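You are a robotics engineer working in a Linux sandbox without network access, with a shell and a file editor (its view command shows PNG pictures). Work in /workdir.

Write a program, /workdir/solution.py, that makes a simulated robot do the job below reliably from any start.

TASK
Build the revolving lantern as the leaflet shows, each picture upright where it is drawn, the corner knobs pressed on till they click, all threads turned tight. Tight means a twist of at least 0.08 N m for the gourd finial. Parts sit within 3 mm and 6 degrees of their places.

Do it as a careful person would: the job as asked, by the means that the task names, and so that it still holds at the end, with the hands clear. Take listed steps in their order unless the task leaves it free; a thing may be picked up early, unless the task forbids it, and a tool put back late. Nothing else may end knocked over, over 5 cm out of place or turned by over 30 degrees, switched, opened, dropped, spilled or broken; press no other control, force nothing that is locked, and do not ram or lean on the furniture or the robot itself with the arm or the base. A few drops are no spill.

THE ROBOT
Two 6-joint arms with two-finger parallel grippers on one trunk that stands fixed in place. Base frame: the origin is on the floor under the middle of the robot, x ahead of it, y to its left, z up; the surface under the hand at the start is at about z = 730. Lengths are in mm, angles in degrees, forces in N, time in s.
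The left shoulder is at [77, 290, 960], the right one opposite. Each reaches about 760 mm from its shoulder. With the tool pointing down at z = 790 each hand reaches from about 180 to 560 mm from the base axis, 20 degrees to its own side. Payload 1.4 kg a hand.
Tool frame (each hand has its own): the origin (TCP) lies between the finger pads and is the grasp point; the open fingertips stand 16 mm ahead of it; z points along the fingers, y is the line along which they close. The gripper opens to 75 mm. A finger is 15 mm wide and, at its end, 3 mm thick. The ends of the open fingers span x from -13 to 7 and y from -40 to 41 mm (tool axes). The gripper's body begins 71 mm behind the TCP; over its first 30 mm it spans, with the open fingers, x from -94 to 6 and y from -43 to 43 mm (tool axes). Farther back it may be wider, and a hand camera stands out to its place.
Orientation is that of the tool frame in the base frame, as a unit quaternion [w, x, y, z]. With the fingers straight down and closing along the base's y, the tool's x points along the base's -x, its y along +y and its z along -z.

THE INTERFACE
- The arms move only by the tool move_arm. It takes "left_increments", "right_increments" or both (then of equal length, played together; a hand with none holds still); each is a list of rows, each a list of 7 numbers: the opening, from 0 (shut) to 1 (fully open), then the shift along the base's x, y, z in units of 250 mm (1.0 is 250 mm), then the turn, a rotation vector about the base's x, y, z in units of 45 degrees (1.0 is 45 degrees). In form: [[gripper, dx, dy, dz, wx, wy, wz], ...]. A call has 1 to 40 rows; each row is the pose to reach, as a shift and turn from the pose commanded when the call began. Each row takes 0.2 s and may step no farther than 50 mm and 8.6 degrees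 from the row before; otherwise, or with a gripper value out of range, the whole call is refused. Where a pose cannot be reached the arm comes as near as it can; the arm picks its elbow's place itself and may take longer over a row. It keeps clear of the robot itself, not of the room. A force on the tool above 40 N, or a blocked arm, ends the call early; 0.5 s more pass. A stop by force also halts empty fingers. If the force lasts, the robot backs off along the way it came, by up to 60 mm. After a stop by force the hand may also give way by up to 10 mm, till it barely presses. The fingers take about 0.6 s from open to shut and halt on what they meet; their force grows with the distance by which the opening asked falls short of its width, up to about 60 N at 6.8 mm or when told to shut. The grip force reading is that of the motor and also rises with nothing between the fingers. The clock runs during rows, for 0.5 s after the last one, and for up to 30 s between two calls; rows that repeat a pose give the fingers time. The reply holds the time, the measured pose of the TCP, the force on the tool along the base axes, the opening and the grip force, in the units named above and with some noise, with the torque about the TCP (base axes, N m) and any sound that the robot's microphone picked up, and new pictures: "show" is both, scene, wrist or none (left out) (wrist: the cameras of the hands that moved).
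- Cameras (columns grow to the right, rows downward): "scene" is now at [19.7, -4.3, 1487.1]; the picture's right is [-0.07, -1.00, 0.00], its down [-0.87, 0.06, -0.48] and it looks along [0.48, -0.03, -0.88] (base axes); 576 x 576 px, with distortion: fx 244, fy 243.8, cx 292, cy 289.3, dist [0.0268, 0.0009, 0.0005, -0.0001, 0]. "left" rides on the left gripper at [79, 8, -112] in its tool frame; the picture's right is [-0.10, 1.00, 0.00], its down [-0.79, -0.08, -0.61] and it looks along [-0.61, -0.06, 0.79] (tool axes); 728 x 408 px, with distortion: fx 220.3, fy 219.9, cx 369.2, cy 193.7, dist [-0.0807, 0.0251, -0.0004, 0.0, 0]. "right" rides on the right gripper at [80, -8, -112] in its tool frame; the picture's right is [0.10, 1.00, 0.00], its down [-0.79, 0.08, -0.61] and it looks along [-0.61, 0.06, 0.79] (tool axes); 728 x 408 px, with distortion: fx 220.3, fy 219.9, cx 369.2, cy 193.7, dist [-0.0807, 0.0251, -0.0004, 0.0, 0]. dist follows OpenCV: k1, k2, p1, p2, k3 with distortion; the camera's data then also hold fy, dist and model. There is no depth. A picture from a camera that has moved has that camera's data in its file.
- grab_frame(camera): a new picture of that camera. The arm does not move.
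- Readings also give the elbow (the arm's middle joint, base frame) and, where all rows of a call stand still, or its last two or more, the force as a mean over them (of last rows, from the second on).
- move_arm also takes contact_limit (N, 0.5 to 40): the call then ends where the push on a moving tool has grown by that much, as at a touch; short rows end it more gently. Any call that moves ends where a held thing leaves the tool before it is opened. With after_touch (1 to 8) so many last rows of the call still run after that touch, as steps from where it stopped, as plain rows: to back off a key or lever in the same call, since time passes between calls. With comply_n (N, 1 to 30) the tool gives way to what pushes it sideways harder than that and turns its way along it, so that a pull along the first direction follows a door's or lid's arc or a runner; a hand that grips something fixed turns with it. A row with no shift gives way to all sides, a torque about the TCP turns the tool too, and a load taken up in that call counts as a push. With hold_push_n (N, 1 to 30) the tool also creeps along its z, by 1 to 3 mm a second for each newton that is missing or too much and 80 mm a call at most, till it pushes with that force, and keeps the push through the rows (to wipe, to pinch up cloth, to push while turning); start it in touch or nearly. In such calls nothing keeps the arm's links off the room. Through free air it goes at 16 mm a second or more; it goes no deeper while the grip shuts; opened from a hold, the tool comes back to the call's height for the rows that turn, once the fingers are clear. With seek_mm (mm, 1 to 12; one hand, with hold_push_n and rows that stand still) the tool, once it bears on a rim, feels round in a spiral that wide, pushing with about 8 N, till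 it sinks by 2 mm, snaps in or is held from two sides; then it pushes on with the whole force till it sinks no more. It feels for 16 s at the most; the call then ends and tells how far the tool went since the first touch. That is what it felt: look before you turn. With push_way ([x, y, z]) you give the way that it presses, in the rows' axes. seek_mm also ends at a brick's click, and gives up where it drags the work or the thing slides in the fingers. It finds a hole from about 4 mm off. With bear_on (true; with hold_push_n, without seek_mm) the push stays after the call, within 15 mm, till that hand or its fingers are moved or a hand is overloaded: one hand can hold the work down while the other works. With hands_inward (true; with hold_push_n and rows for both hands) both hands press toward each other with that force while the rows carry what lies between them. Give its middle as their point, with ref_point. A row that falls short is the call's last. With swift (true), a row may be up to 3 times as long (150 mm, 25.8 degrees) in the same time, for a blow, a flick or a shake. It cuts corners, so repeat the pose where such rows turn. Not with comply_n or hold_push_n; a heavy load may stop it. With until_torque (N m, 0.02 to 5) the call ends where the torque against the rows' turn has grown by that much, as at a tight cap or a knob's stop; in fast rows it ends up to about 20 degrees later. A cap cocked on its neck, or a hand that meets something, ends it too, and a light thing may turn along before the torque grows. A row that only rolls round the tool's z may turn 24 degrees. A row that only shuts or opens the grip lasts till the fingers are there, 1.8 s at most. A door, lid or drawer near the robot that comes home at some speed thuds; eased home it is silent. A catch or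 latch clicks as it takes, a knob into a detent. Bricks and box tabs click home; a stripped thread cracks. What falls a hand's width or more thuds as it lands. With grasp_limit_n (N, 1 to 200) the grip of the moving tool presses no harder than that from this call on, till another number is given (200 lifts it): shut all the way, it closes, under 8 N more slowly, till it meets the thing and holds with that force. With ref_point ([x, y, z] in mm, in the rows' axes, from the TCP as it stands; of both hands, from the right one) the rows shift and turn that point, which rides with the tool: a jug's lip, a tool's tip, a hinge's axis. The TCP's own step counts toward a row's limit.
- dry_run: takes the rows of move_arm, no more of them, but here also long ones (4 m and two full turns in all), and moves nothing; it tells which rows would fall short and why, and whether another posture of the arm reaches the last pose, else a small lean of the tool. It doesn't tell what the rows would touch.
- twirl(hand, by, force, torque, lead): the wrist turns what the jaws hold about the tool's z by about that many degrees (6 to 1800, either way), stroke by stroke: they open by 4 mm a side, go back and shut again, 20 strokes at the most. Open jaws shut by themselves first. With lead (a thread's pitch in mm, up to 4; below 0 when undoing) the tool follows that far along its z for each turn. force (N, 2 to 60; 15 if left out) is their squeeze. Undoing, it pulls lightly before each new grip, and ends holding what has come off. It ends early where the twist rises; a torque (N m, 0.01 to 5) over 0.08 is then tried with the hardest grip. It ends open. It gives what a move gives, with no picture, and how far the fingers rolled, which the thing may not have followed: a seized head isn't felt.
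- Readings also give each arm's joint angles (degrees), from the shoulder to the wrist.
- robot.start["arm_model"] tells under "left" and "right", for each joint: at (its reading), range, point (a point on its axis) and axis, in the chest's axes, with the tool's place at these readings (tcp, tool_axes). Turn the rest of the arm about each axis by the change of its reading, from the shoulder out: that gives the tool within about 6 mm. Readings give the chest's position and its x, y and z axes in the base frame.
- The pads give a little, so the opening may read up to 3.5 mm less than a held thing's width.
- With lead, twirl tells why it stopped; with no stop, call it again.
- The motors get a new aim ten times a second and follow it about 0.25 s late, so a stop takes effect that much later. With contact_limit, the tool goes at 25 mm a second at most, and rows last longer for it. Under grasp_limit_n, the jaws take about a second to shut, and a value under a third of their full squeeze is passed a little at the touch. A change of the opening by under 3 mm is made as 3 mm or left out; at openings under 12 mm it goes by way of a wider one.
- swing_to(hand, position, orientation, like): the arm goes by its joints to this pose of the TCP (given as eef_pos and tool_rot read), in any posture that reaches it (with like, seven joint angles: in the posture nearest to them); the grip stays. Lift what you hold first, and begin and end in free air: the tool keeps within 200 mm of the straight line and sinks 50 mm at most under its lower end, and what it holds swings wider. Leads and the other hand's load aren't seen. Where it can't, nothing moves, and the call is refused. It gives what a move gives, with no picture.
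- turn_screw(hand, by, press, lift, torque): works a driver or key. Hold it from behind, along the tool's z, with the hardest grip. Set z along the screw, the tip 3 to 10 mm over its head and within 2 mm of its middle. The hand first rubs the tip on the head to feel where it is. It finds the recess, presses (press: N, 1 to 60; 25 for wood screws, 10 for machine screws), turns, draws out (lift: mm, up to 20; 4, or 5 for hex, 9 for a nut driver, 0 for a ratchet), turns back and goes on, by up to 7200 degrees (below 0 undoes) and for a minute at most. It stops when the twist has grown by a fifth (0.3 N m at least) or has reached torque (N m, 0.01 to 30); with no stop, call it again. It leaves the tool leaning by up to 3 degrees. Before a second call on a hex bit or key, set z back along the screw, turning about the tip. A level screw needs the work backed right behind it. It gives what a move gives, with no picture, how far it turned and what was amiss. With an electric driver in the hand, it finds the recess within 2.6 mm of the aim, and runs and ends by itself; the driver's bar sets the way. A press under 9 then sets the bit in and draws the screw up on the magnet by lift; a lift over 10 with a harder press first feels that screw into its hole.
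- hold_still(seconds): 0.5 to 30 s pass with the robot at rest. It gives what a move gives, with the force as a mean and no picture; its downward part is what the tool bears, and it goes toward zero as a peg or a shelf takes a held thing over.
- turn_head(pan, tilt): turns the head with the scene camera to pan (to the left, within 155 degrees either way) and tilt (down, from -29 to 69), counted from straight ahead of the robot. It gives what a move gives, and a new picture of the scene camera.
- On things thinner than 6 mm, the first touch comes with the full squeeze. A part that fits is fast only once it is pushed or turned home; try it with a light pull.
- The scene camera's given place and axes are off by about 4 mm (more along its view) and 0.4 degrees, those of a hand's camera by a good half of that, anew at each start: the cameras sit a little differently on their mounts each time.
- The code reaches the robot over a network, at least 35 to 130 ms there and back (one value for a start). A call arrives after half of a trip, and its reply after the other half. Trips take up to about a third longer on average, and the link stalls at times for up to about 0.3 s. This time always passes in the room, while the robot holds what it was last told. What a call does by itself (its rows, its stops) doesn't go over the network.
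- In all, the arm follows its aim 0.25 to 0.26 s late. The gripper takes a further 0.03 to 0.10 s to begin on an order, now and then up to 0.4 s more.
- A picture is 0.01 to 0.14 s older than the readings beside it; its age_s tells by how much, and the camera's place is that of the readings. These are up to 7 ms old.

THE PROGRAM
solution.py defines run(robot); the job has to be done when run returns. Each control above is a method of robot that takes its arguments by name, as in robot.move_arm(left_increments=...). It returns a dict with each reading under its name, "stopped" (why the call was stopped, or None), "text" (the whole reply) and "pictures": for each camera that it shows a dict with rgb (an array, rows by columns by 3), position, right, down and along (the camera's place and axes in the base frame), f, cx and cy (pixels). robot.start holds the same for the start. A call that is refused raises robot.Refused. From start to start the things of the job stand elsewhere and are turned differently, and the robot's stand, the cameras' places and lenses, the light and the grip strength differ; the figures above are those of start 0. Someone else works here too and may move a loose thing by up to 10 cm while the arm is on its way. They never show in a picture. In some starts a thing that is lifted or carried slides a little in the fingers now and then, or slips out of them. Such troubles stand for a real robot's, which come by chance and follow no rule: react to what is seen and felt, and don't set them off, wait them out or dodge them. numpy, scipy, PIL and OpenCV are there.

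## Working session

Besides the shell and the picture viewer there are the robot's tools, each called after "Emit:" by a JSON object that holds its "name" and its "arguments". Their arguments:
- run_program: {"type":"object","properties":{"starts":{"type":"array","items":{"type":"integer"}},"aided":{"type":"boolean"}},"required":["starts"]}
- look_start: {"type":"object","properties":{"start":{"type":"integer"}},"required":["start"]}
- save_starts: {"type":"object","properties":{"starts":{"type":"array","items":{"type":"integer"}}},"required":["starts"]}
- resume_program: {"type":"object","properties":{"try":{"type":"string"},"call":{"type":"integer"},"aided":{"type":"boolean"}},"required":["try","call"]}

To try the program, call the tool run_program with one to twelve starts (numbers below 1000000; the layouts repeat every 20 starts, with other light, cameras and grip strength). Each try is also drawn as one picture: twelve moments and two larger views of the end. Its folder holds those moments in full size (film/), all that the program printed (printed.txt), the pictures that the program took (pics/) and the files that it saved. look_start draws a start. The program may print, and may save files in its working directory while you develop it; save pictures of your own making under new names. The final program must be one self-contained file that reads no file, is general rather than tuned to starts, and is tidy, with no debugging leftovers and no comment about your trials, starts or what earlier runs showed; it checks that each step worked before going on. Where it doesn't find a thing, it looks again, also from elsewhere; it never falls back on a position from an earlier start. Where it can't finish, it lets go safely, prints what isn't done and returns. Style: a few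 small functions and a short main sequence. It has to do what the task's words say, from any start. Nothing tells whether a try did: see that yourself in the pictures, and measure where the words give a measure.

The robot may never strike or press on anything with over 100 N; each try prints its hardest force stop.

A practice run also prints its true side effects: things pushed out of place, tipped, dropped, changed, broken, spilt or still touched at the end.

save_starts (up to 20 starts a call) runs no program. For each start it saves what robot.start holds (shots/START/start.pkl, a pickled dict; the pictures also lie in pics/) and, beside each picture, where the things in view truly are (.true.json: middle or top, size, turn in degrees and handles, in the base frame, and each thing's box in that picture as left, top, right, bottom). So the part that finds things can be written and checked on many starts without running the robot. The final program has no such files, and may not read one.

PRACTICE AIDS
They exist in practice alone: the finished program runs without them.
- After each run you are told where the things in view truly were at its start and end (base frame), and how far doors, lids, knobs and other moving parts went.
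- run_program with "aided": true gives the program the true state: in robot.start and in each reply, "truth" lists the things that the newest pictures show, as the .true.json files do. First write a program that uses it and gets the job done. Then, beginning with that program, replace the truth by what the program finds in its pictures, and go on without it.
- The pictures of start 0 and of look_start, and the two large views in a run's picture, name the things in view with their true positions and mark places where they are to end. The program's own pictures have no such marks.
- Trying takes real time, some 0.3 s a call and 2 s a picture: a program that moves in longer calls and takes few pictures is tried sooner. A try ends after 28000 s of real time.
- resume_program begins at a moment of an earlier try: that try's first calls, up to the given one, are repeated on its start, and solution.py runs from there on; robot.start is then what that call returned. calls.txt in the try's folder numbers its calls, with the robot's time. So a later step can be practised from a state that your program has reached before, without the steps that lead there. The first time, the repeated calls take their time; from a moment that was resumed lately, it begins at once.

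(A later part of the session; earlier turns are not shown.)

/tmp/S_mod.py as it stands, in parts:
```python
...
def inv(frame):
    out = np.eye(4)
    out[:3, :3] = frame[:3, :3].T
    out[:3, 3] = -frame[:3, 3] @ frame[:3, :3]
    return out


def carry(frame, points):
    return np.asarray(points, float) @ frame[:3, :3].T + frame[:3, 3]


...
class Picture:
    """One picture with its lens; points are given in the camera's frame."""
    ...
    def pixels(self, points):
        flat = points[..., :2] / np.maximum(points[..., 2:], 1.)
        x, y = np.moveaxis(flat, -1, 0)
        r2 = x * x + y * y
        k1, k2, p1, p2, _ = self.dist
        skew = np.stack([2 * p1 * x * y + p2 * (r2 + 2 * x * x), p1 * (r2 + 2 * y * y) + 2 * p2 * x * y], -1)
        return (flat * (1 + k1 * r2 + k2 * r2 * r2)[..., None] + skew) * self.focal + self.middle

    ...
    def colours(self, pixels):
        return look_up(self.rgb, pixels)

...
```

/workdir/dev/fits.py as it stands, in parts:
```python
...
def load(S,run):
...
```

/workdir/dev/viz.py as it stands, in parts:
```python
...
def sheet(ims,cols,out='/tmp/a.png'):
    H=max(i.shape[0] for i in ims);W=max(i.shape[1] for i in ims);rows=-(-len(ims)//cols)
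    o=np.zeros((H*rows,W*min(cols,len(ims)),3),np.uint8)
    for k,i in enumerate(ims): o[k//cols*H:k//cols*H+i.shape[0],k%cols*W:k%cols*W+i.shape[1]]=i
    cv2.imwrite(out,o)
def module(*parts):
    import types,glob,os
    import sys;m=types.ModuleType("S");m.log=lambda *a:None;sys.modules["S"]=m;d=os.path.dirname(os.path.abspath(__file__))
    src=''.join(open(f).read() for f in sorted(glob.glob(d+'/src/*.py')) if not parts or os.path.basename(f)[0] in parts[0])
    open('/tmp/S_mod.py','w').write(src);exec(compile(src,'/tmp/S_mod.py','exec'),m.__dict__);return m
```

```bash
cd /workdir/dev; cat fake.py; cat sm.sh lg.sh; cat cmp.py; cat fits.py; cat viz.py; ls ../runs | tail -15; ls ../runs/036_start2
```

```text
"""kinematics-only run of the sources: fake.py start"""
import sys,pickle,json,numpy as np,time,viz,glob
m=viz.module('abcdefgh');LOG=[];np.set_printoptions(precision=1,suppress=True,linewidth=200);m.log=lambda *a:LOG.append(' '.join(map(str,a)))
s0=int(sys.argv[1]);st=pickle.load(open(f'/workdir/shots/{s0}/start.pkl','rb'));ROWS=[0]
truth={}
for f in glob.glob(f'/workdir/shots/{s0}/pics/*.true.json'):
    d=json.load(open(f));d=d if isinstance(d,list) else d.get('things') or d.get('truth')
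    for t in d: truth[t['name'],tuple(t['centre'])]=t
def local(name):
    f=sys._getframe(2)
    while f:
        if name in f.f_locals: return f.f_locals[name]
        f=f.f_back
def send(s,path,still=3,**k):
    s.read=s.sent=np.array(path[-1]);ROWS[0]+=len(path)+still+2.5;s.width=s.opening or (local('kind').width-.5 if local('kind') else 26.2)
    tw=local('twists');s.reply={s.side+'_ft_force':[0,0,0],s.side+'_gripper_force':0,s.side+'_ft_torque':[0,0,.07+.2*(isinstance(tw,list) and len(tw)>30)]}
    s.clicked=True
m.FRICTION=m.FRICTION*0;m.BACKLASH=m.BACKLASH*0
m.Arm.send=send;m.Arm.reaches=lambda s,x:True
m.find=lambda pic,shape,place,spread,covers=(),**k:(place(np.zeros(len(spread))) is None or np.zeros(len(spread)),np.linalg.cholesky(spread) is None or spread,1.)
N={'tin candle': 'candle', 'lantern spindle': 'spindle', 'paper shadow drum': 'drum', 'foil vane wheel': 'wheel', 'bamboo post': 'post','lantern roof': 'roof', 'red star panel': 'star panel', 'yellow carp panel': 'carp panel','blue moon panel': 'moon panel', 'green lotus panel': 'lotus panel'}
def identify(pictures,bench,names):
    P=[m.Part(m.KINDS[N[t['name']]],m.at(*t['centre'][:2],736,t['yaw'])) for t in truth.values() if t['name'] in N]
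    return P+[m.Part(m.KINDS['knob'],m.at(0,-58)@p.frame) for p in P if p.kind.name=='post']+[m.Part(m.KINDS['finial'],m.at(0,-63)@p.frame) for p in P if p.kind.name=='spindle']
m.identify=identify
class R:
    start=st
    class Refused(Exception): pass
    def grab_frame(s,camera): return st
t=time.time()
try: m.run(R())
finally: print('\n'.join(l[:150] for l in LOG if l.startswith(tuple(sys.argv[2].split(','))if len(sys.argv)>2 else ('=====','plan','lookout','TROUBLE'))));print('cpu',time.time()-t,'sim',ROWS[0]*.2)
#!/bin/bash
# sm.sh run : one line a start
for d in $(ls -d /workdir/runs/$1_start* | sort -V); do echo "== ${d##*start}: $(tail -1 $d/log.txt | cut -c1-40)"; grep "=====\|TROUBLE\|STUCK\|Error" $d/log.txt | sed 's/===== //; s/.*STUCK.*/S/; s/ panel//; s/TROUBLE the/!/; s/is not where it was/lost/; s/\[\([0-9]*\)|\([0-9]*\)\] /\1:/' | cut -c1-60| tr '\n' ' '; echo; done
#!/bin/bash
# lg.sh run start [grep -v pattern]
sed 's/\(learn [a-z]* [a-z]* [0-9.]* \[[^]]*\]\).*/\1/' /workdir/runs/$1_start$2/log.txt | grep -v "joints allow\|^ \|^$\|Traceback" | grep -v "${3:-zzzz}" | sed 's/  */ /g; s/\[ /[/g' | cut -c1-${W:-170}
"""cmp.py run starts kinds: estimated place (log) against the truth at hover / END"""
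import sys,pickle,re,numpy as np
np.set_printoptions(precision=1,suppress=True,linewidth=200)
H={'candle':0,'spindle':0,'drum':53,'wheel':0,'post':0,'panel':0,'roof':0}
SE={'candle':[(0,33,-12),(0,-33,-12)],'spindle':[(0,0,-12)],'drum':[(0,0,34)],'wheel':[(0,0,98)],'post':[(x,y,-12) for x in(60,-60) for y in(60,-60)],'panel':[(60,0,0),(-60,0,0),(0,60,0),(0,-60,0)],'roof':[(0,0,126)]}
for s in sys.argv[2].split(','):
    T=pickle.load(open(f'/workdir/runs/{sys.argv[1]}_start{s}/truth.pkl','rb'));name=None;rows=[];shares=[]
    for l in open(f'/workdir/runs/{sys.argv[1]}_start{s}/log.txt'):
        m=re.match(r'\[(\d+)\|\d+\] (.*)',l)
        if not m: continue
        c,t=int(m[1]),m[2]
        if t.startswith('====='): name=t[6:];continue
        if t.startswith('learn'): w=t.split();shares.append(w[1][0]+w[2][1]+w[3][1:4].ljust(3,'0'))
        elif not t.startswith(('hover','END','over','entered')): shares=[] if not t.startswith('STUCK') else shares
        if not name or name.split()[-1] not in sys.argv[3].split(',') or not t.startswith(tuple((sys.argv[4] if len(sys.argv)>4 else 'hover,END').split(','))): continue
        k=name.split()[-1];est=np.array(re.search(r'\[([^]]*)\]',t)[1].split(),float)
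        B=[x for cc,_,tr in T if cc<=c for x in tr if 'base' in x['name']][-1];a=np.radians(B['yaw']-90);R=np.array([[np.cos(a),np.sin(a)],[-np.sin(a),np.cos(a)]])
        X=[(np.r_[R@np.subtract(x['centre'][:2],B['centre'][:2]),x['foot_top_z'][0]-754],x) for cc,_,tr in T if c-1<=cc<=c for x in tr if name in x['name']]
        C=[(p-q,x) for p,x in X for q in SE[k]]
        if C: e,x=min(C,key=lambda e:np.linalg.norm(e[0]-est)+(e[0][2]<1)*3);print(s,c,name[:6],t[:9].split()[0],'est',est,'true',e,'tilt',x['tilt'],'err',est-e,*shares)
        shares=[]
"""helpers to look at recorded fits"""
import sys,glob,json,pickle,os,numpy as np,cv2,viz
np.set_printoptions(precision=2,suppress=True,linewidth=200)
def shape_of(S,n):
    if isinstance(n,dict):
        if n['shape'] not in ('LANTERN','PART'): return eval(n['shape'],vars(S))
        return S.Shape([(S.Piece(c),t and getattr(S,t)) for c,t in n['solids']],[(l,getattr(S,t)) for l,t in n['marks']])
    return eval(n,vars(S)) if isinstance(n,str) else S.Shape([(S.Piece(c),None) for c in n])
def stream(f):
    f=open(f,'rb');out=[]
    while True:
        try: x=pickle.load(f)
        except EOFError: return out
        out+=x if isinstance(x,list) else [x]
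def load(S,run):
    d=sorted(glob.glob(f'/workdir/runs/{run}*'),key=len)[0];F=stream(d+'/fits.pkl');pics=[]
    for j in sorted(glob.glob(d+'/pics/*.json')):
        if '.true' in j: continue
        pics.append((np.array(json.load(open(j))['position']),j.replace('.json','.png')))
    casts={}
    for f in F:
        f['file']=min(pics,key=lambda p:np.linalg.norm(p[0]-f['eye'][:3,3]))[1];f['run']=os.path.basename(d)
        cam=f['file'].split('_')[-1][:-4]
        if cam not in casts: casts[cam]=S.colour_cast(viz.loadpic(sorted(glob.glob(d+f'/pics/*_{cam}.png'))[0]))
        f['cast']=casts[cam]
    return F
def pic(S,f): return S.Picture(viz.loadpic(f['file']),f['cast'])
def covers(S,f): return [(shape_of(S,n),fr) for n,fr in f['covers']]
def refit(S,f,shape=None,key='prior',scale=1):
    shape=shape or shape_of(S,f);P=pic(S,f);place=lambda x:f[key]@S.pose(x[:3],x[3:])
    x,c,sh=S.find(P,shape,place,f['spread']*scale**2+1e-6*np.eye(6),covers(S,f));return P,place(x),x,c,sh
def profile(S,P,frame,half,z0,z1,sc=8,text='',gain=1.,shape=None):
    eye=S.inv(frame)[:3,3];u=S.unit(np.cross((0,0,1.),eye));U,Z=np.meshgrid(np.arange(-half,half,1/sc),np.arange(z1,z0,-1/sc))
    im=(P.colours(P.pixels(S.carry(frame,U[...,None]*u+Z[...,None]*np.array((0,0,1.)))))*gain)[:,:,::-1].clip(0,255).astype('u1').copy()
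    step=5 if sc>=5 else 10
    for z in range(int(np.ceil(z0/step))*step,int(z1),step):
        r=int((z1-z)*sc);im[min(r,len(im)-1),::6]=(0,255,255);cv2.putText(im,str(z),(0,r),0,.35,(0,255,255))
    for x in range(-int(half/step)*step,int(half),step): im[::6,int((x+half)*sc)]=(0,255,255) if x else (255,0,255)
    cv2.putText(im,text+f' el{np.degrees(np.arctan2(eye[2]-(z0+z1)/2,np.hypot(*eye[:2]))):.0f}',(25,10),0,.4,(255,255,255));return im
if __name__=='__main__':
    # fits.py run sel cols size [re]
    S=viz.module('abcdefgh');F=load(S,sys.argv[1]);sel=sys.argv[2].split(',');cols=int(sys.argv[3]);sz=int(sys.argv[4]);ims=[]
    for i,f in enumerate(F):
        if not(sel==['all'] or str(f['call']) in sel or any(s.isalpha() and s in str(f['shape']) for s in sel)): continue
        P=pic(S,f);fr,sh=f['post'],f['share']
        if len(sys.argv)>5: P,fr,x,c,sh=refit(S,f);print(f['call'],f['shape'][:20],round(sh,2),x,np.sqrt(np.diag(c)))
        ims.append(viz.overlay(S,P,[(shape_of(S,f),fr,covers(S,f))],size=(sz,sz),text=f"{f['call']} {os.path.basename(f['file'])[:3]} {f['shape'][:12]} {sh:.2f}"))
    viz.sheet(ims,cols)
import cv2,numpy as np,json
def loadpic(path):
    d=json.load(open(path.replace('.png','.json')));d['rgb']=cv2.imread(path)[:,:,::-1].copy();return d
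def overlay(S,pic,items,sc=3,size=None,pad=12,text='',edges=True):
    """items: (shape,frame,covers)"""
    U=[];M=[]
    for sh,fr,cov in items:
        P,W,T=sh.samples(pic,fr,cov)
        if not len(P): continue
        u,n=S.normals(pic,fr,P,W);U.append(u)
        for t in set(T):
            k=T==t;d,w=pic.edges(u[k],n[k],t,1.5);M+=[(a,b,c) for a,b,c in zip(u[k],d,w)]
    if not U: U=[np.array([[0,0],pic.size])]
    U=np.vstack(U);lo=np.maximum(U.min(0)-pad,0).astype(int);hi=np.minimum(U.max(0)+pad,pic.size).astype(int)
    if size: sc=min(size[0]/(hi[0]-lo[0]),size[1]/(hi[1]-lo[1]))
    im=np.ascontiguousarray(pic.rgb[lo[1]:hi[1],lo[0]:hi[0],::-1].clip(0,255).astype('u1'))
    im=cv2.resize(im,None,fx=sc,fy=sc,interpolation=cv2.INTER_CUBIC)
    for u,d,w in M:
        c=(255,0,255) if w<.25 else (0,255,0) if abs(d)<.4 else (255,255,0) if d<0 else (0,255,255)
        p=((u-lo+.5)*sc-.5);cv2.circle(im,(int(p[0]*16),int(p[1]*16)),16,c,-1,cv2.LINE_AA,4)
    if pic.size[0]!=pic.size[1]: im=cv2.rotate(im,cv2.ROTATE_180)
    if size:
        o=np.zeros((size[1]+1,size[0]+1,3),'u1');o[:im.shape[0],:im.shape[1]]=im;im=o
    cv2.putText(im,text,(2,12),0,.42,(0,0,0),3);cv2.putText(im,text,(2,12),0,.42,(255,255,255),1)
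    return im
def sheet(ims,cols,out='/tmp/a.png'):
    H=max(i.shape[0] for i in ims);W=max(i.shape[1] for i in ims);rows=-(-len(ims)//cols)
    o=np.zeros((H*rows,W*min(cols,len(ims)),3),np.uint8)
    for k,i in enumerate(ims): o[k//cols*H:k//cols*H+i.shape[0],k%cols*W:k%cols*W+i.shape[1]]=i
    cv2.imwrite(out,o)
def module(*parts):
    import types,glob,os
    import sys;m=types.ModuleType("S");m.log=lambda *a:None;sys.modules["S"]=m;d=os.path.dirname(os.path.abspath(__file__))
    src=''.join(open(f).read() for f in sorted(glob.glob(d+'/src/*.py')) if not parts or os.path.basename(f)[0] in parts[0])
    open('/tmp/S_mod.py','w').write(src);exec(compile(src,'/tmp/S_mod.py','exec'),m.__dict__);return m
035_start4
035_start5
035_start6
035_start7
035_start9
036_start0
036_start11
036_start17
036_start2
036_start3
036_start4
036_start5
036_start6
036_start7
036_start9
calls.txt
film
film.png
fits.pkl
log.txt
pics
printed.txt
solution.py
state100.pkl
state132.pkl
state161.pkl
state191.pkl
state216.pkl
state244.pkl
state276.pkl
state305.pkl
state334.pkl
state363.pkl
state451.pkl
state491.pkl
state77.pkl
survey387.pkl
survey387.true.pkl
survey414.pkl
survey414.true.pkl
survey521.pkl
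survey521.true.pkl
survey77.pkl
survey77.true.pkl
truth.pkl
```

```bash
cd /workdir/dev; ./sm.sh 036; ./lg.sh 036 4 | awk -F'[[|]' '$2>=330' | head -90
```

```text
== 0: [254|501] real 478.9350347518921 cpu 64.
64:candle 96:candle 125:spindle 154:drum 182:wheel 209:post 238:post 252:TROUBLE left arm stopped: out of reach 
== 2: [551|1126] real 1094.8303055763245 cpu 1
77:candle 100:candle S 132:spindle 161:drum 191:wheel 216:post S 244:post S 276:post 305:post 334:moon 363:carp 369:! carp lost 397:! carp lost 451:star S S 491:lotus 503:! lotus lost 539:TROUBLE left arm stopped: out of reach 542:TROUBLE left arm stopped: out of reach 545:TROUBLE left arm stopped: out of reach 548:TROUBLE left arm stopped: out of reach 551:TROUBLE left arm stopped: out of reach 
== 3: [249|480] real 468.24087929725647 cpu 64
64:candle 87:candle 116:spindle 145:drum 175:wheel 202:post S 233:post 247:TROUBLE left arm stopped: out of reach 
== 4: [517|998] real 922.4210498332977 cpu 152
64:candle 87:candle 116:spindle 148:drum 179:wheel 203:post 232:post S 264:post S 302:post S 334:moon 363:carp 369:! carp lost 397:! carp lost 426:! carp lost 455:! carp lost 486:! carp lost 517:! carp lost 
== 5: [709|1424] real 1339.7847082614899 cpu 2
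21:TROUBLE right arm stopped: stopped in row 4 (right hand): 43:TROUBLE right arm stopped: stopped in row 4 (right hand): 128:candle 151:candle S S S 190:spindle 219:drum 247:wheel 280:post S 322:post S S 364:post S S 403:post 434:moon 467:carp 467:! carp is out of reach 495:TROUBLE left arm stopped: out of reach 524:! carp lost 557:! fingers missed the carp 618:star 654:lotus 687:TROUBLE left arm stopped: out of reach 698:TROUBLE left arm stopped: out of reach 701:TROUBLE left arm stopped: out of reach 704:TROUBLE left arm stopped: out of reach 707:TROUBLE left arm stopped: out of reach 
== 6: [400|701] real 865.6323871612549 cpu 147
63:candle 85:candle S S S S S S S S S S S S S S 148:! candle does not go into its seat S S S S S S S S S S S S S S 202:! candle does not go into its seat S S S S S S S S S S S S S S 253:! candle does not go into its seat S S S S S S S S S S S S S S 302:! candle does not go into its seat S S S S S S S S S S S S S S 351:! candle does not go into its seat S S S S S S S S S S S S S S 400:! candle does not go into its seat 
== 7: [324|572] real 570.6845841407776 cpu 76.
64:candle 87:candle S 119:spindle 148:drum 181:wheel 205:! wheel is out of reach 255:post S S S S S 297:post 311:TROUBLE left arm stopped: out of reach 314:TROUBLE left arm stopped: out of reach 317:TROUBLE left arm stopped: out of reach 319:TROUBLE left arm stopped: out of reach 322:TROUBLE left arm stopped: out of reach 324:TROUBLE left arm stopped: out of reach 
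== 9: [318|638] real 611.1171684265137 cpu 89.
17:! base lost 93:candle 116:candle 145:spindle S 177:drum 183:! drum lost 234:wheel 263:post S S S S 298:post 313:TROUBLE left arm stopped: out of reach 316:TROUBLE left arm stopped: out of reach 
== 11: [295|602] real 589.682754278183 cpu 72.8
64:candle 89:candle 121:spindle 151:drum 157:! drum lost 208:wheel 232:post S S S S S S S S S 279:post 293:TROUBLE left arm stopped: out of reach 
== 17: [112|214] real 185.07206630706787 cpu 23
65:candle 97:TROUBLE right arm stopped: out of reach 100:TROUBLE right arm stopped: out of reach 103:TROUBLE right arm stopped: out of reach 106:TROUBLE right arm stopped: out of reach 109:TROUBLE right arm stopped: out of reach 112:TROUBLE right arm stopped: out of reach 
[333|677] learn right site 0.84 [349.45 -86.84 0.56]
[333|677] locate 0.93 [0.02 0.06 0.22 0.04 0.05 -0.3 ]
[333|677] inspect right post 0.93 [0.02 0.06 0.22] [0.04 0.05 -0.3 ]
[334|677] learn left site 0.8 [348.2 -88.31 0.86]
[334|677] locate 0.74 [0.01 0.1 0.74 -0.08 0.03 -0.26]
[334|677] inspect left post 0.74 [0.01 0.1 0.74] [-0.08 0.03 -0.26]
[334|677] ===== moon panel
[336|677] plan 17 pitch 30 [-22.77 0. 121.79] yaws -88 -90 [3.34 -0.06 133.46 44.63 60.21 -81.76]
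[336|677] swing left 21 23 0 14
[338|684] locate 0.61 [-3.91 3.18 -0.04 0.87 0.05 -0.66]
[339|689] stoop [4.03 2.02 3.98 -8.26 1.1 4.59] [-0.04 -0.61 -0.09 0.04 0.27 -0.02]
[339|689] at grip 21.0 [1.46 0.99 2.53]
[340|689] locate 0.64 [0.07 1. 0.21 0.74 0.01 -0.23]
[341|692] stoop [4.02 2.72 3.49 -8.4 1.24 4.53] [-0.18 -0.68 0.01 0.21 0.11 -0.28]
[341|692] at grip 0 [-0.39 0.3 0.53]
[342|694] gripped moon panel 2.6 27.6 [-0.03 0.38 0.63]
[344|697] learn left slip 0.47 [0.11 -0.05 0.17 -0.27 0.29 -0. ]
[344|697] learn left slip 0.51 [-0.16 -0. -1.03 -0.16 3.07 -0.02]
[344|697] lookout 135 110 160
[344|697] swing left 9 10 1066 27
[346|704] learn left slip 0.61 [0.33 -0.02 0.23 0.06 -0.32 -0.01]
[346|704] learn left slip 0.68 [0.27 0.04 2.57 0.11 0.51 -0.01]
[346|704] learn left site 0.74 [348.62 -88.39 0.91]
[347|704] learn right site 0.83 [349.08 -87.41 0.57]
[347|704] learn left slip 0.98 [2.03 -0.23 -0.48 0.08 0.27 -0.17]
[347|704] over [-1.56 -1.08 152.48]
[348|711] stoop [1.15 1.14 4.17 -4.38 2.41 2.43] [-0.16 -0.51 0.35 -0.15 -0.15 -0.01]
[348|711] lower [0. 0. 131.] lag [-0.3 -0.57 -2.15] [0.33 0.09 -0.09] [-0.4, 0.5, 3.2]
[349|711] learn left slip 0.61 [-0.07 -0.03 -0.15 -0.11 -0.06 0. ]
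[349|711] learn left slip 0.7 [0.03 0. 0.7 0.07 2.34 -0.01]
[349|711] learn left site 0.66 [349.05 -88.41 0.78]
[350|711] learn right site 0.84 [348.97 -87.58 0.55]
[350|711] learn left slip 0.93 [0.03 -0.08 -0.44 -0.09 0.1 -0.03]
[350|711] hover [-0.2 -0.04 128.31]
[351|718] stoop [1.3 1.16 4.13 -4.37 2.42 1.44] [-0.05 -0.14 -0.08 0.17 0.07 -0.04]
[351|718] lower [0. 0. 120.] lag [-0.23 -0.24 0.51] [0. 0.1 -0.04] [0.8, 1.5, 3.5]
[352|720] lower [0. 0. 113.] lag [1.8 1.3 -0.68] [0.18 0.04 0.1 ] [3.7, -5.0, 2.4]
[353|720] learn left slip 0.64 [0.05 0. 0.07 -0.04 0.07 -0.01]
[353|720] learn left slip 0.64 [0.35 -0. 2.51 0.03 1.41 -0.01]
[353|720] learn left site 0.64 [350.05 -88.04 0.93]
[354|720] learn right site 0.84 [348.94 -87.77 0.57]
[354|720] learn left slip 0.93 [0.2 0.03 0.42 -0.03 0.13 0.04]
[354|720] entered [0.19 0.45 113.02]
[355|729] lower [0. 0. -3.] lag [-1.16 -0.3 3.44] [0.07 0.09 -0.13] [0.2, 0.9, 4.5]
[356|729] learn left slip 0.0 [0. 0. 0. 0. 0. 0.]
[356|729] learn left slip 0.0 [0. 0. 0. 0. 0. 0.]
[356|729] learn left site 0.76 [349.7 -87.44 0.98]
[357|729] learn right site 0.81 [348.76 -87.27 0.52]
[357|729] learn left slip 0.8 [0.15 -0.12 0.22 -0.09 -0.4 -0.02]
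[357|729] learn left slip 0.81 [0.19 -0.09 0.23 -0.09 -0.49 -0.01]
[357|729] END True [0.18 -0.76 0.08] [-0.14 0.06 -0.15]
[362|741] learn right site 0.82 [348.51 -87.58 0.54]
[362|741] locate 0.83 [0.19 -0.44 0.14 -0.21 0.06 -0.1 ]
[362|741] inspect right moon panel 0.83 [0.19 -0.44 0.14] [-0.21 0.06 -0.1 ]
[363|741] learn left site 0.72 [348.88 -87.87 0.99]
[363|741] locate 0.71 [0.04 0.11 1.08 -0.23 0.01 -0.45]
[363|741] inspect left moon panel 0.71 [0.04 0.11 1.08] [-0.23 0.01 -0.45]
[363|741] ===== carp panel
[365|741] plan 18 pitch 30 [-22.77 0. 121.79] yaws -89 0 [0.74 45.2 68.74 66.1 60.09 -85.83]
[365|741] swing left 22 28 962 22
[367|751] locate 0.72 [-2.73 -0.14 -0.07 1.89 0.06 0.47]
[368|755] stoop [2.19 1.22 3.32 -5.54 1.11 3.04] [0.11 0.05 -0.31 0.26 0.34 0.19]
[368|755] at grip 21.0 [0.12 0.12 0.69]
[369|755] locate 0.37 [0.06 1.12 0.19 -0.16 0.01 -0.08]
[369|755] TROUBLE the carp panel is not where it was
[371|761] swing left 22 42 0 19
[372|766] swing right 22 75 0 17
[375|770] swing left 22 81 0 14
[378|774] swing left 22 73 0 11
[380|778] swing left 22 95 0 6
[382|781] swing right 22 47 0 14
[385|785] swing right 22 51 0 11
[387|788] identified 5 of 9 missing ['finial', 'knob']
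[387|788] swing right 22 96 0 6
[389|791] swing left 22 61 0 22
[391|796] learn left site 0.71 [349.77 -87.65 1.07]
[393|796] plan 18 pitch 30 [-22.77 0. 121.79] yaws -87 0 [0.73 42.97 73.04 63. 60.29 -83.55]
[393|796] swing left 22 31 0 15
[395|803] locate 0.65 [0.86 4.7 -0.28 1.8 0.03 -1.67]
[396|807] stoop [2.19 1.24 3.29 -5.52 1.11 3.02] [-0.02 0.09 0.03 -0.01 0.13 0.22]
[396|807] at grip 21.0 [-0.38 0.53 -0.88]
[397|807] locate 0.35 [0.09 1.58 0.31 -0.01 0.02 -0.25]
[397|807] TROUBLE the carp panel is not where it was
[399|812] swing left 22 39 0 19
[402|818] swing left 22 81 0 14
[405|822] swing left 22 73 0 11
[407|825] swing left 22 93 0 6
[409|828] swing right 22 47 0 14
[412|832] swing right 22 52 0 11
[414|836] identified 5 of 9 missing ['finial', 'knob']
```

View /workdir/runs/036_start2/film.png

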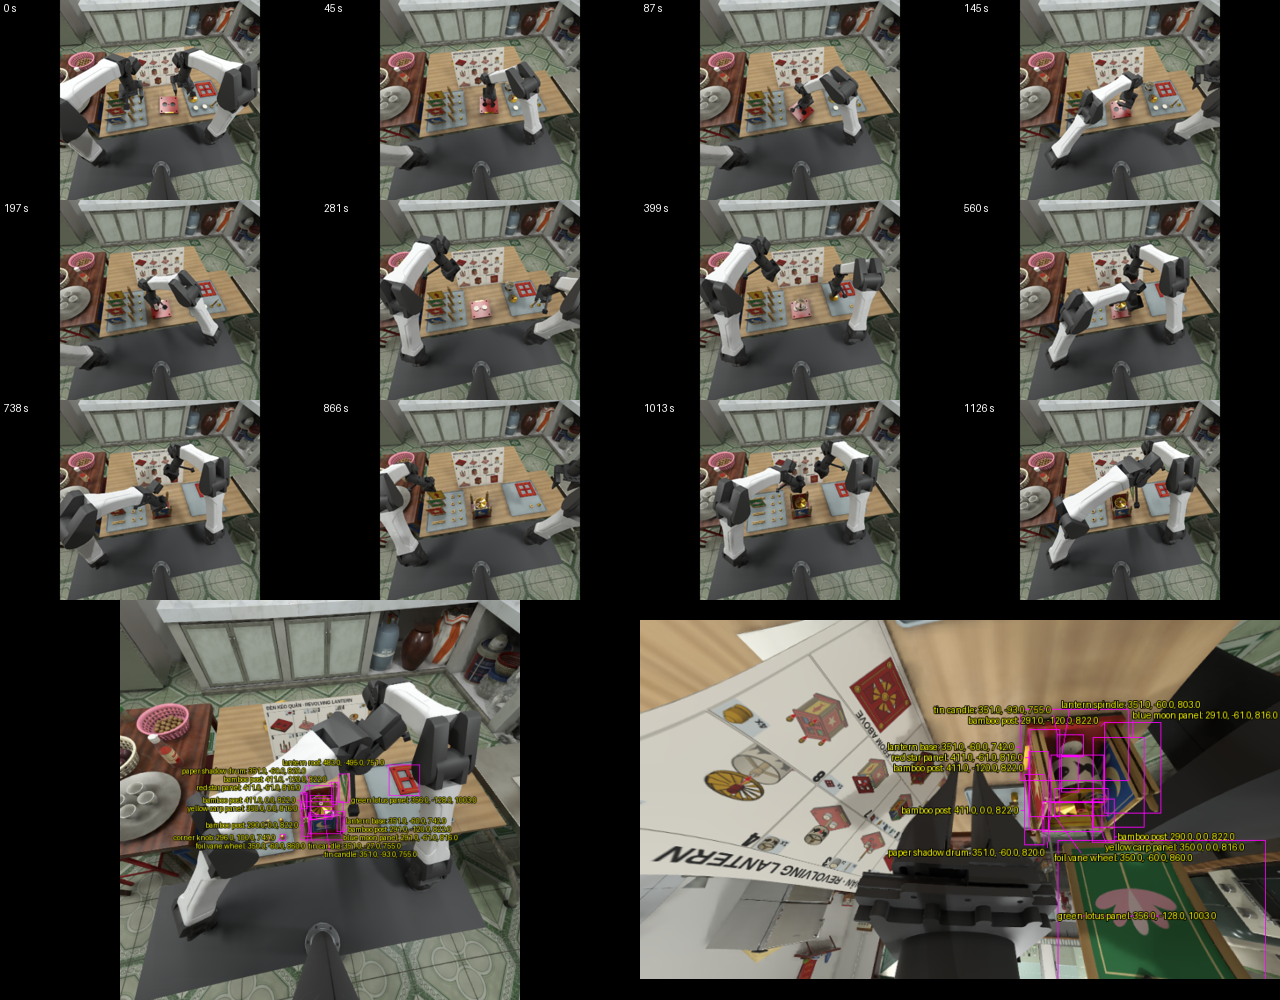

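```bash
cd /workdir/dev; python3 fits.py 036_start4 338,340,367,369,395,397 3 420
```

```text
(no output)
```

View /tmp/a.png

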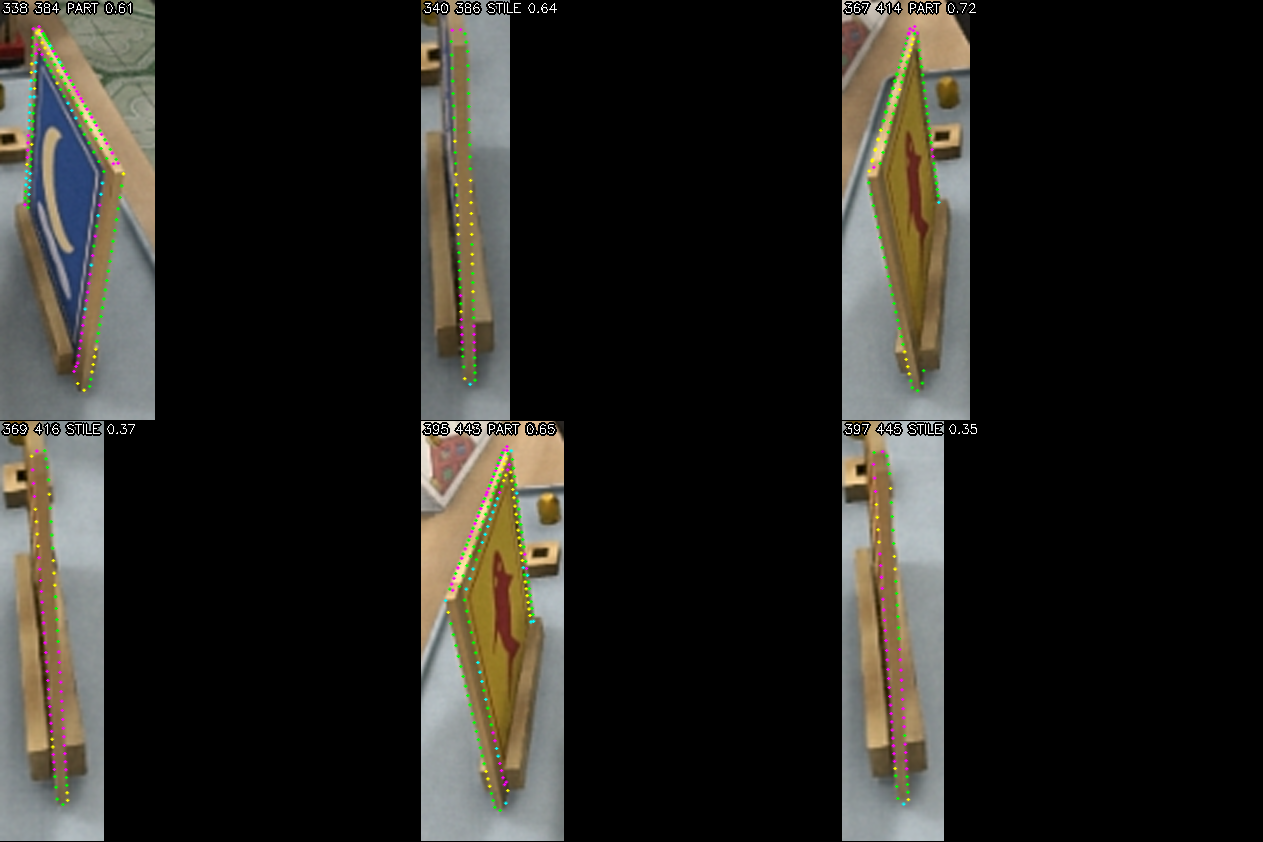

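```bash
cd /workdir/dev; grep -h "TEXT" ../runs/036_start*/log.txt | grep -i "other arm\|out of reach" | cut -c1-330 | awk 'NR%4==1' | head -14; head -c 1200 ../runs/036_start0/calls.txt; echo; tail -n 8 ../runs/036_start0/calls.txt | cut -c1-400; python3 - <<'P'
import pickle,numpy as np
np.set_printoptions(precision=2,suppress=True,linewidth=200)
st=pickle.load(open('/workdir/shots/0/start.pkl','rb'))
for k,v in st['arm_model']['left'].items(): print(k,np.array(v))
import json,glob
for s in range(0,20):
    for f in glob.glob(f'/workdir/shots/{s}/pics/*scene*.true.json'):
        d=json.load(open(f));d=d if isinstance(d,list) else d.get('things') or d.get('truth')
        print(s,[(t['name'],t['centre'],t.get('size'),t.get('yaw')) for t in d if 'leaf' in t['name'] or 'tray' in t['name']])
P
```

```text
[251|496]    TEXT move_arm left hand out of reach, approached as far as the arm can: row 24 (row 24: the arm would meet the other arm; short by 8.0 mm and 1.0 degrees)
[96|194]    TEXT move_arm right hand out of reach, approached as far as the arm can: row 2 (row 2: the arm would meet the other arm; short by 11.0 mm and 0.0 degrees)
[108|209]    TEXT move_arm right hand out of reach, approached as far as the arm can: row 1 (row 1: the arm would meet the other arm; short by 18.0 mm and 1.0 degrees)
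[497|1016]    TEXT dry_run left hand would fall short: row 6 (row 6: the arm would meet the other arm; short by 7.0 mm and 4.0 degrees; another posture of the arm reaches the last pose)
[547|1120]    TEXT move_arm left hand out of reach, approached as far as the arm can: row 3 (row 3: the arm would meet the other arm; short by 5.0 mm and 0.0 degrees)
[494|1021]    TEXT move_arm left hand out of reach, approached as far as the arm can: row 13 (row 13: joint 4 at its end (1 is at the shoulder); short by 3.0 mm and 1.0 degrees)
[662|1346]    TEXT dry_run left hand would fall short: row 6, 7 (row 6: the arm would meet the other arm; short by 16.0 mm and 8.0 degrees; another posture of the arm reaches the last pose)
[670|1346]    TEXT dry_run left hand would fall short: row 6, 7 (row 6: the arm would meet the other arm; short by 5.0 mm and 3.0 degrees; another posture of the arm reaches the last pose)
[700|1411]    TEXT move_arm left hand out of reach, approached as far as the arm can: row 7 (row 7: the arm would meet the other arm; short by 5.0 mm and 4.0 degrees)
[183|345]    TEXT dry_run right hand would fall short: row 7 (row 7: the arm would meet the other arm; short by 29.0 mm and 0.0 degrees; no clear posture reaches the last pose from here; it does with the tool turned by [15.0, 0.0, 2.0] degrees about the base axes)
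[191|345]    TEXT dry_run right hand would fall short: row 5, 6, 7 (row 5: the arm would meet the other arm; short by 2.0 mm and 4.0 degrees; no clear posture reaches the last pose from here; it does with the tool turned by [26.0, 14.0, -4.0] degrees about the base axes)
[199|345]    TEXT dry_run right hand would fall short: row 5, 6, 7 (row 5: the arm would meet the other arm; short by 2.0 mm and 4.0 degrees; no clear posture reaches the last pose from here; it does with the tool turned by [26.0, 14.0, -4.0] degrees about the base axes)
[310|556]    TEXT move_arm left hand out of reach, approached as far as the arm can: row 26 (row 26: the arm would meet the other arm; short by 14.0 mm and 4.0 degrees)
[321|570]    TEXT move_arm left hand out of reach, approached as far as the arm can: row 1 (row 1: the arm would meet the other arm; short by 7.0 mm and 1.0 degrees)
1 4.7 s move_arm
2 8.2 s move_arm
3 8.3 s grab_frame
4 23.6 s dry_run
5 28.3 s move_arm
6 28.4 s grab_frame
7 28.8 s dry_run
8 32.0 s move_arm
9 32.1 s grab_frame
10 32.5 s dry_run
11 37.4 s move_arm
12 37.5 s grab_frame
13 38.5 s dry_run
14 42.4 s move_arm
15 42.5 s grab_frame
16 46.3 s move_arm
17 46.5 s grab_frame
18 50.4 s move_arm
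19 52.4 s move_arm
20 60.1 s move_arm
21 62.2 s move_arm
22 66.0 s move_arm
23 66.1 s grab_frame
24 66.5 s dry_run
25 70.3 s move_arm
26 70.5 s grab_frame
27 70.8 s dry_run
28 74.9 s move_arm
29 75.0 s grab_frame
30 75.4 s dry_run
31 81.1 s move_arm
32 81.2 s grab_frame
33 87.2 s move_arm
34 87.5 s dry_run
35 93.4 s move_arm
36 93.5 s grab_frame
37 93.9 s dry_run
38 98.8 s move_arm
39 98.9 s grab_frame
40 99.3 s dry_run
41 103.1 s move_arm
42 103.3 s grab_frame
43 103.6 s dry_run
44 107.9 s move_arm
45 108.0 s grab_frame
46 108.4 s dry_run
47 114.3 s move_arm
48 114.4 s grab_frame
49 121.1 s move_arm
50 122.4 s move_arm
51 122.5 s grab_frame
52 122.7 s dry_run
53 126.7 s move_arm
54 126.9 s grab_frame
55 127.0 s dry_run
56 130.5 s move_arm
57 130.8 s grab_frame
58 133.2 s move_arm
59 133.3 s dry_run
60 137.4 s move_arm
61 137.5 s grab_frame
62 137.7 
247 484.4 s move_arm
248 484.5 s grab_frame
249 485.4 s dry_run
250 490.1 s move_arm
251 496.5 s move_arm
252 497.4 s swing_to
253 499.4 s move_arm
254 500.9 s move_arm
at [30.36 14.13  0.   94.41 71.31 89.22 29.64]
range [[-148.  173.]
 [ -88.  118.]
 [   0.    0.]
 [   2.  175.]
 [ -88.   88.]
 [   2.  178.]
 [-118.  118.]]
point [[ 60.  300.  -40.9]
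 [ 77.2 289.9   0. ]
 [ 77.2 289.9   0. ]
 [132.8 257.3 256. ]
 [349.7 130.2 235. ]
 [384.  110.2 161.2]
 [349.8 129.7 125.7]]
axis [[ 0.    0.   -1.  ]
 [ 0.51  0.86  0.  ]
 [ 0.    0.    0.  ]
 [ 0.51  0.86  0.  ]
 [ 0.51  0.86  0.  ]
 [ 0.86 -0.51  0.  ]
 [ 0.    0.01  1.  ]]
slides [False False False False False False False]
tcp [305.2 128.5  -5. ]
tool_axes [[-1.    0.01  0.  ]
 [ 0.01  1.   -0.01]
 [-0.   -0.01 -1.  ]]
0 []
1 []
2 []
3 []
4 []
5 []
6 []
7 []
8 []
9 []
10 []
11 []
12 []
13 []
14 []
15 []
16 []
17 []
18 []
19 []
```

```bash
cd /workdir/dev; cat > t35.py <<'P'
"""joint readings of both arms from picture poses is awkward; use the json of pictures: list keys"""
import json,glob
for f in sorted(glob.glob('/workdir/runs/036_start0/pics/*.json'))[-6:]:
    d=json.load(open(f)); print(f, {k:(v if not isinstance(v,list) or len(v)<8 else '...') for k,v in d.items()} if isinstance(d,dict) else [t['name'] for t in d])
P
python3 t35.py | cut -c1-600; ls ../runs/036_start0/film; cat ../runs/036_start0/printed.txt | tail -5; python3 - <<'P'
import json
d=json.load(open('/workdir/shots/0/pics/000_scene.true.json'))
for t in d: print(t['name'],t['centre'],t.get('size'),t.get('yaw'))
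P
```

```text
/workdir/runs/036_start0/pics/267_left.json {'position': [432.6, 24.6, 926.8], 'right': [0.9942, -0.1043, 0.024], 'down': [-0.0459, -0.2137, 0.9759], 'along': [-0.0966, -0.9714, -0.2173], 'f': 220.3, 'cx': 369.2, 'cy': 193.7, 'fy': 219.9, 'dist': [-0.0807, 0.0251, -0.0004, 0.0, 0], 'model': 'radial', 'age_s': 0.029}
/workdir/runs/036_start0/pics/271_left.json {'position': [432.9, 24.8, 908.4], 'right': [0.9953, -0.0948, 0.0189], 'down': [-0.0386, -0.2113, 0.9767], 'along': [-0.0886, -0.9728, -0.214], 'f': 220.3, 'cx': 369.2, 'cy': 193.7, 'fy': 219.9, 'dist': [-0.0807, 0.0251, -0.0004, 0.0, 0], 'model': 'radial', 'age_s': 0.027}
/workdir/runs/036_start0/pics/277_left.json {'position': [432.2, 54.7, 965.7], 'right': [0.9952, -0.0978, -0.0014], 'down': [-0.0204, -0.221, 0.975], 'along': [-0.0957, -0.9703, -0.2219], 'f': 220.3, 'cx': 369.2, 'cy': 193.7, 'fy': 219.9, 'dist': [-0.0807, 0.0251, -0.0004, 0.0, 0], 'model': 'radial', 'age_s': 0.017}
/workdir/runs/036_start0/pics/281_left.json {'position': [175.6, 232.1, 1003.3], 'right': [0.1164, 0.9929, 0.0249], 'down': [0.5786, -0.0882, 0.8108], 'along': [0.8072, -0.08, -0.5848], 'f': 220.3, 'cx': 369.2, 'cy': 193.7, 'fy': 219.9, 'dist': [-0.0807, 0.0251, -0.0004, 0.0, 0], 'model': 'radial', 'age_s': 0.046}
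/workdir/runs/036_start0/pics/283_left.json {'position': [192.0, 231.3, 969.7], 'right': [0.1439, 0.9894, 0.0202], 'down': [0.5773, -0.1005, 0.8103], 'along': [0.8038, -0.1049, -0.5856], 'f': 220.3, 'cx': 369.2, 'cy': 193.7, 'fy': 219.9, 'dist': [-0.0807, 0.0251, -0.0004, 0.0, 0], 'model': 'radial', 'age_s': 0.046}
/workdir/runs/036_start0/pics/287_left.json {'position': [206.5, 229.9, 965.1], 'right': [0.1418, 0.9897, 0.0204], 'down': [0.571, -0.0985, 0.815], 'along': [0.8087, -0.104, -0.5791], 'f': 220.3, 'cx': 369.2, 'cy': 193.7, 'fy': 219.9, 'dist': [-0.0807, 0.0251, -0.0004, 0.0, 0], 'model': 'radial', 'age_s': 0.018}
00_0s.png
01_29s.png
02_60s.png
03_87s.png
04_114s.png
05_137s.png
06_163s.png
07_205s.png
08_261s.png
09_330s.png
10_408s.png
11_501s.png
Refused: it found no way there; nothing movedTraceback (most recent call last):
  File "<stdin>", line 3, in <module>
TypeError: string indices must be integers, not 'str'
```

View /workdir/runs/036_start0/film.png

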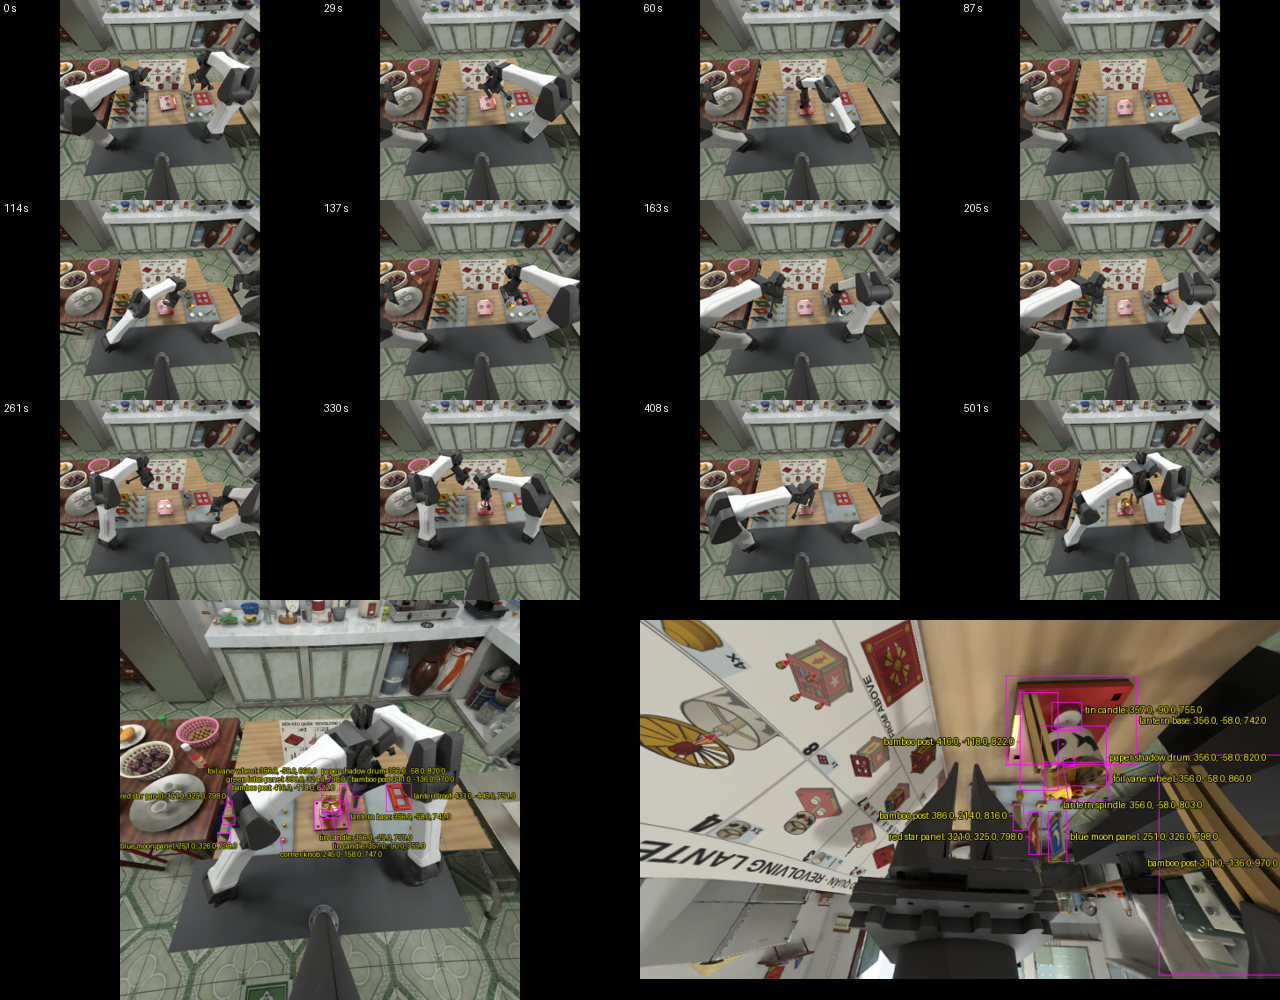

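```bash
cd /workdir/dev; cat > t36.py <<'P'
import viz,pickle,numpy as np,cv2,sys
S=viz.module('abcdefgh');ims=[]
for s in map(int,sys.argv[1].split(',')):
    st=pickle.load(open(f'/workdir/shots/{s}/start.pkl','rb'));P=S.Picture(st['pictures']['scene'])
    x,y=np.meshgrid(np.arange(900,130,-3.),np.arange(600,-650,-3.),indexing='ij');pts=np.stack([x,y,np.full(x.shape,730.)],-1)
    im=P.colours(P.pixels(S.carry(S.inv(P.eye),pts)))[:,:,::-1].astype('u1').copy()
    for xx in range(200,900,100): r=int((900-xx)/3);im[r,::5]=(0,255,255);cv2.putText(im,str(xx),(0,r),0,.35,(0,255,255))
    im[::5,200]=(255,0,255);cv2.putText(im,str(s),(380,15),0,.5,(255,255,255));ims.append(im)
viz.sheet(ims,3)
P
python3 t36.py 0,1,2,3,4,5,6,7,8,9,10,11
```

```text
(no output)
```

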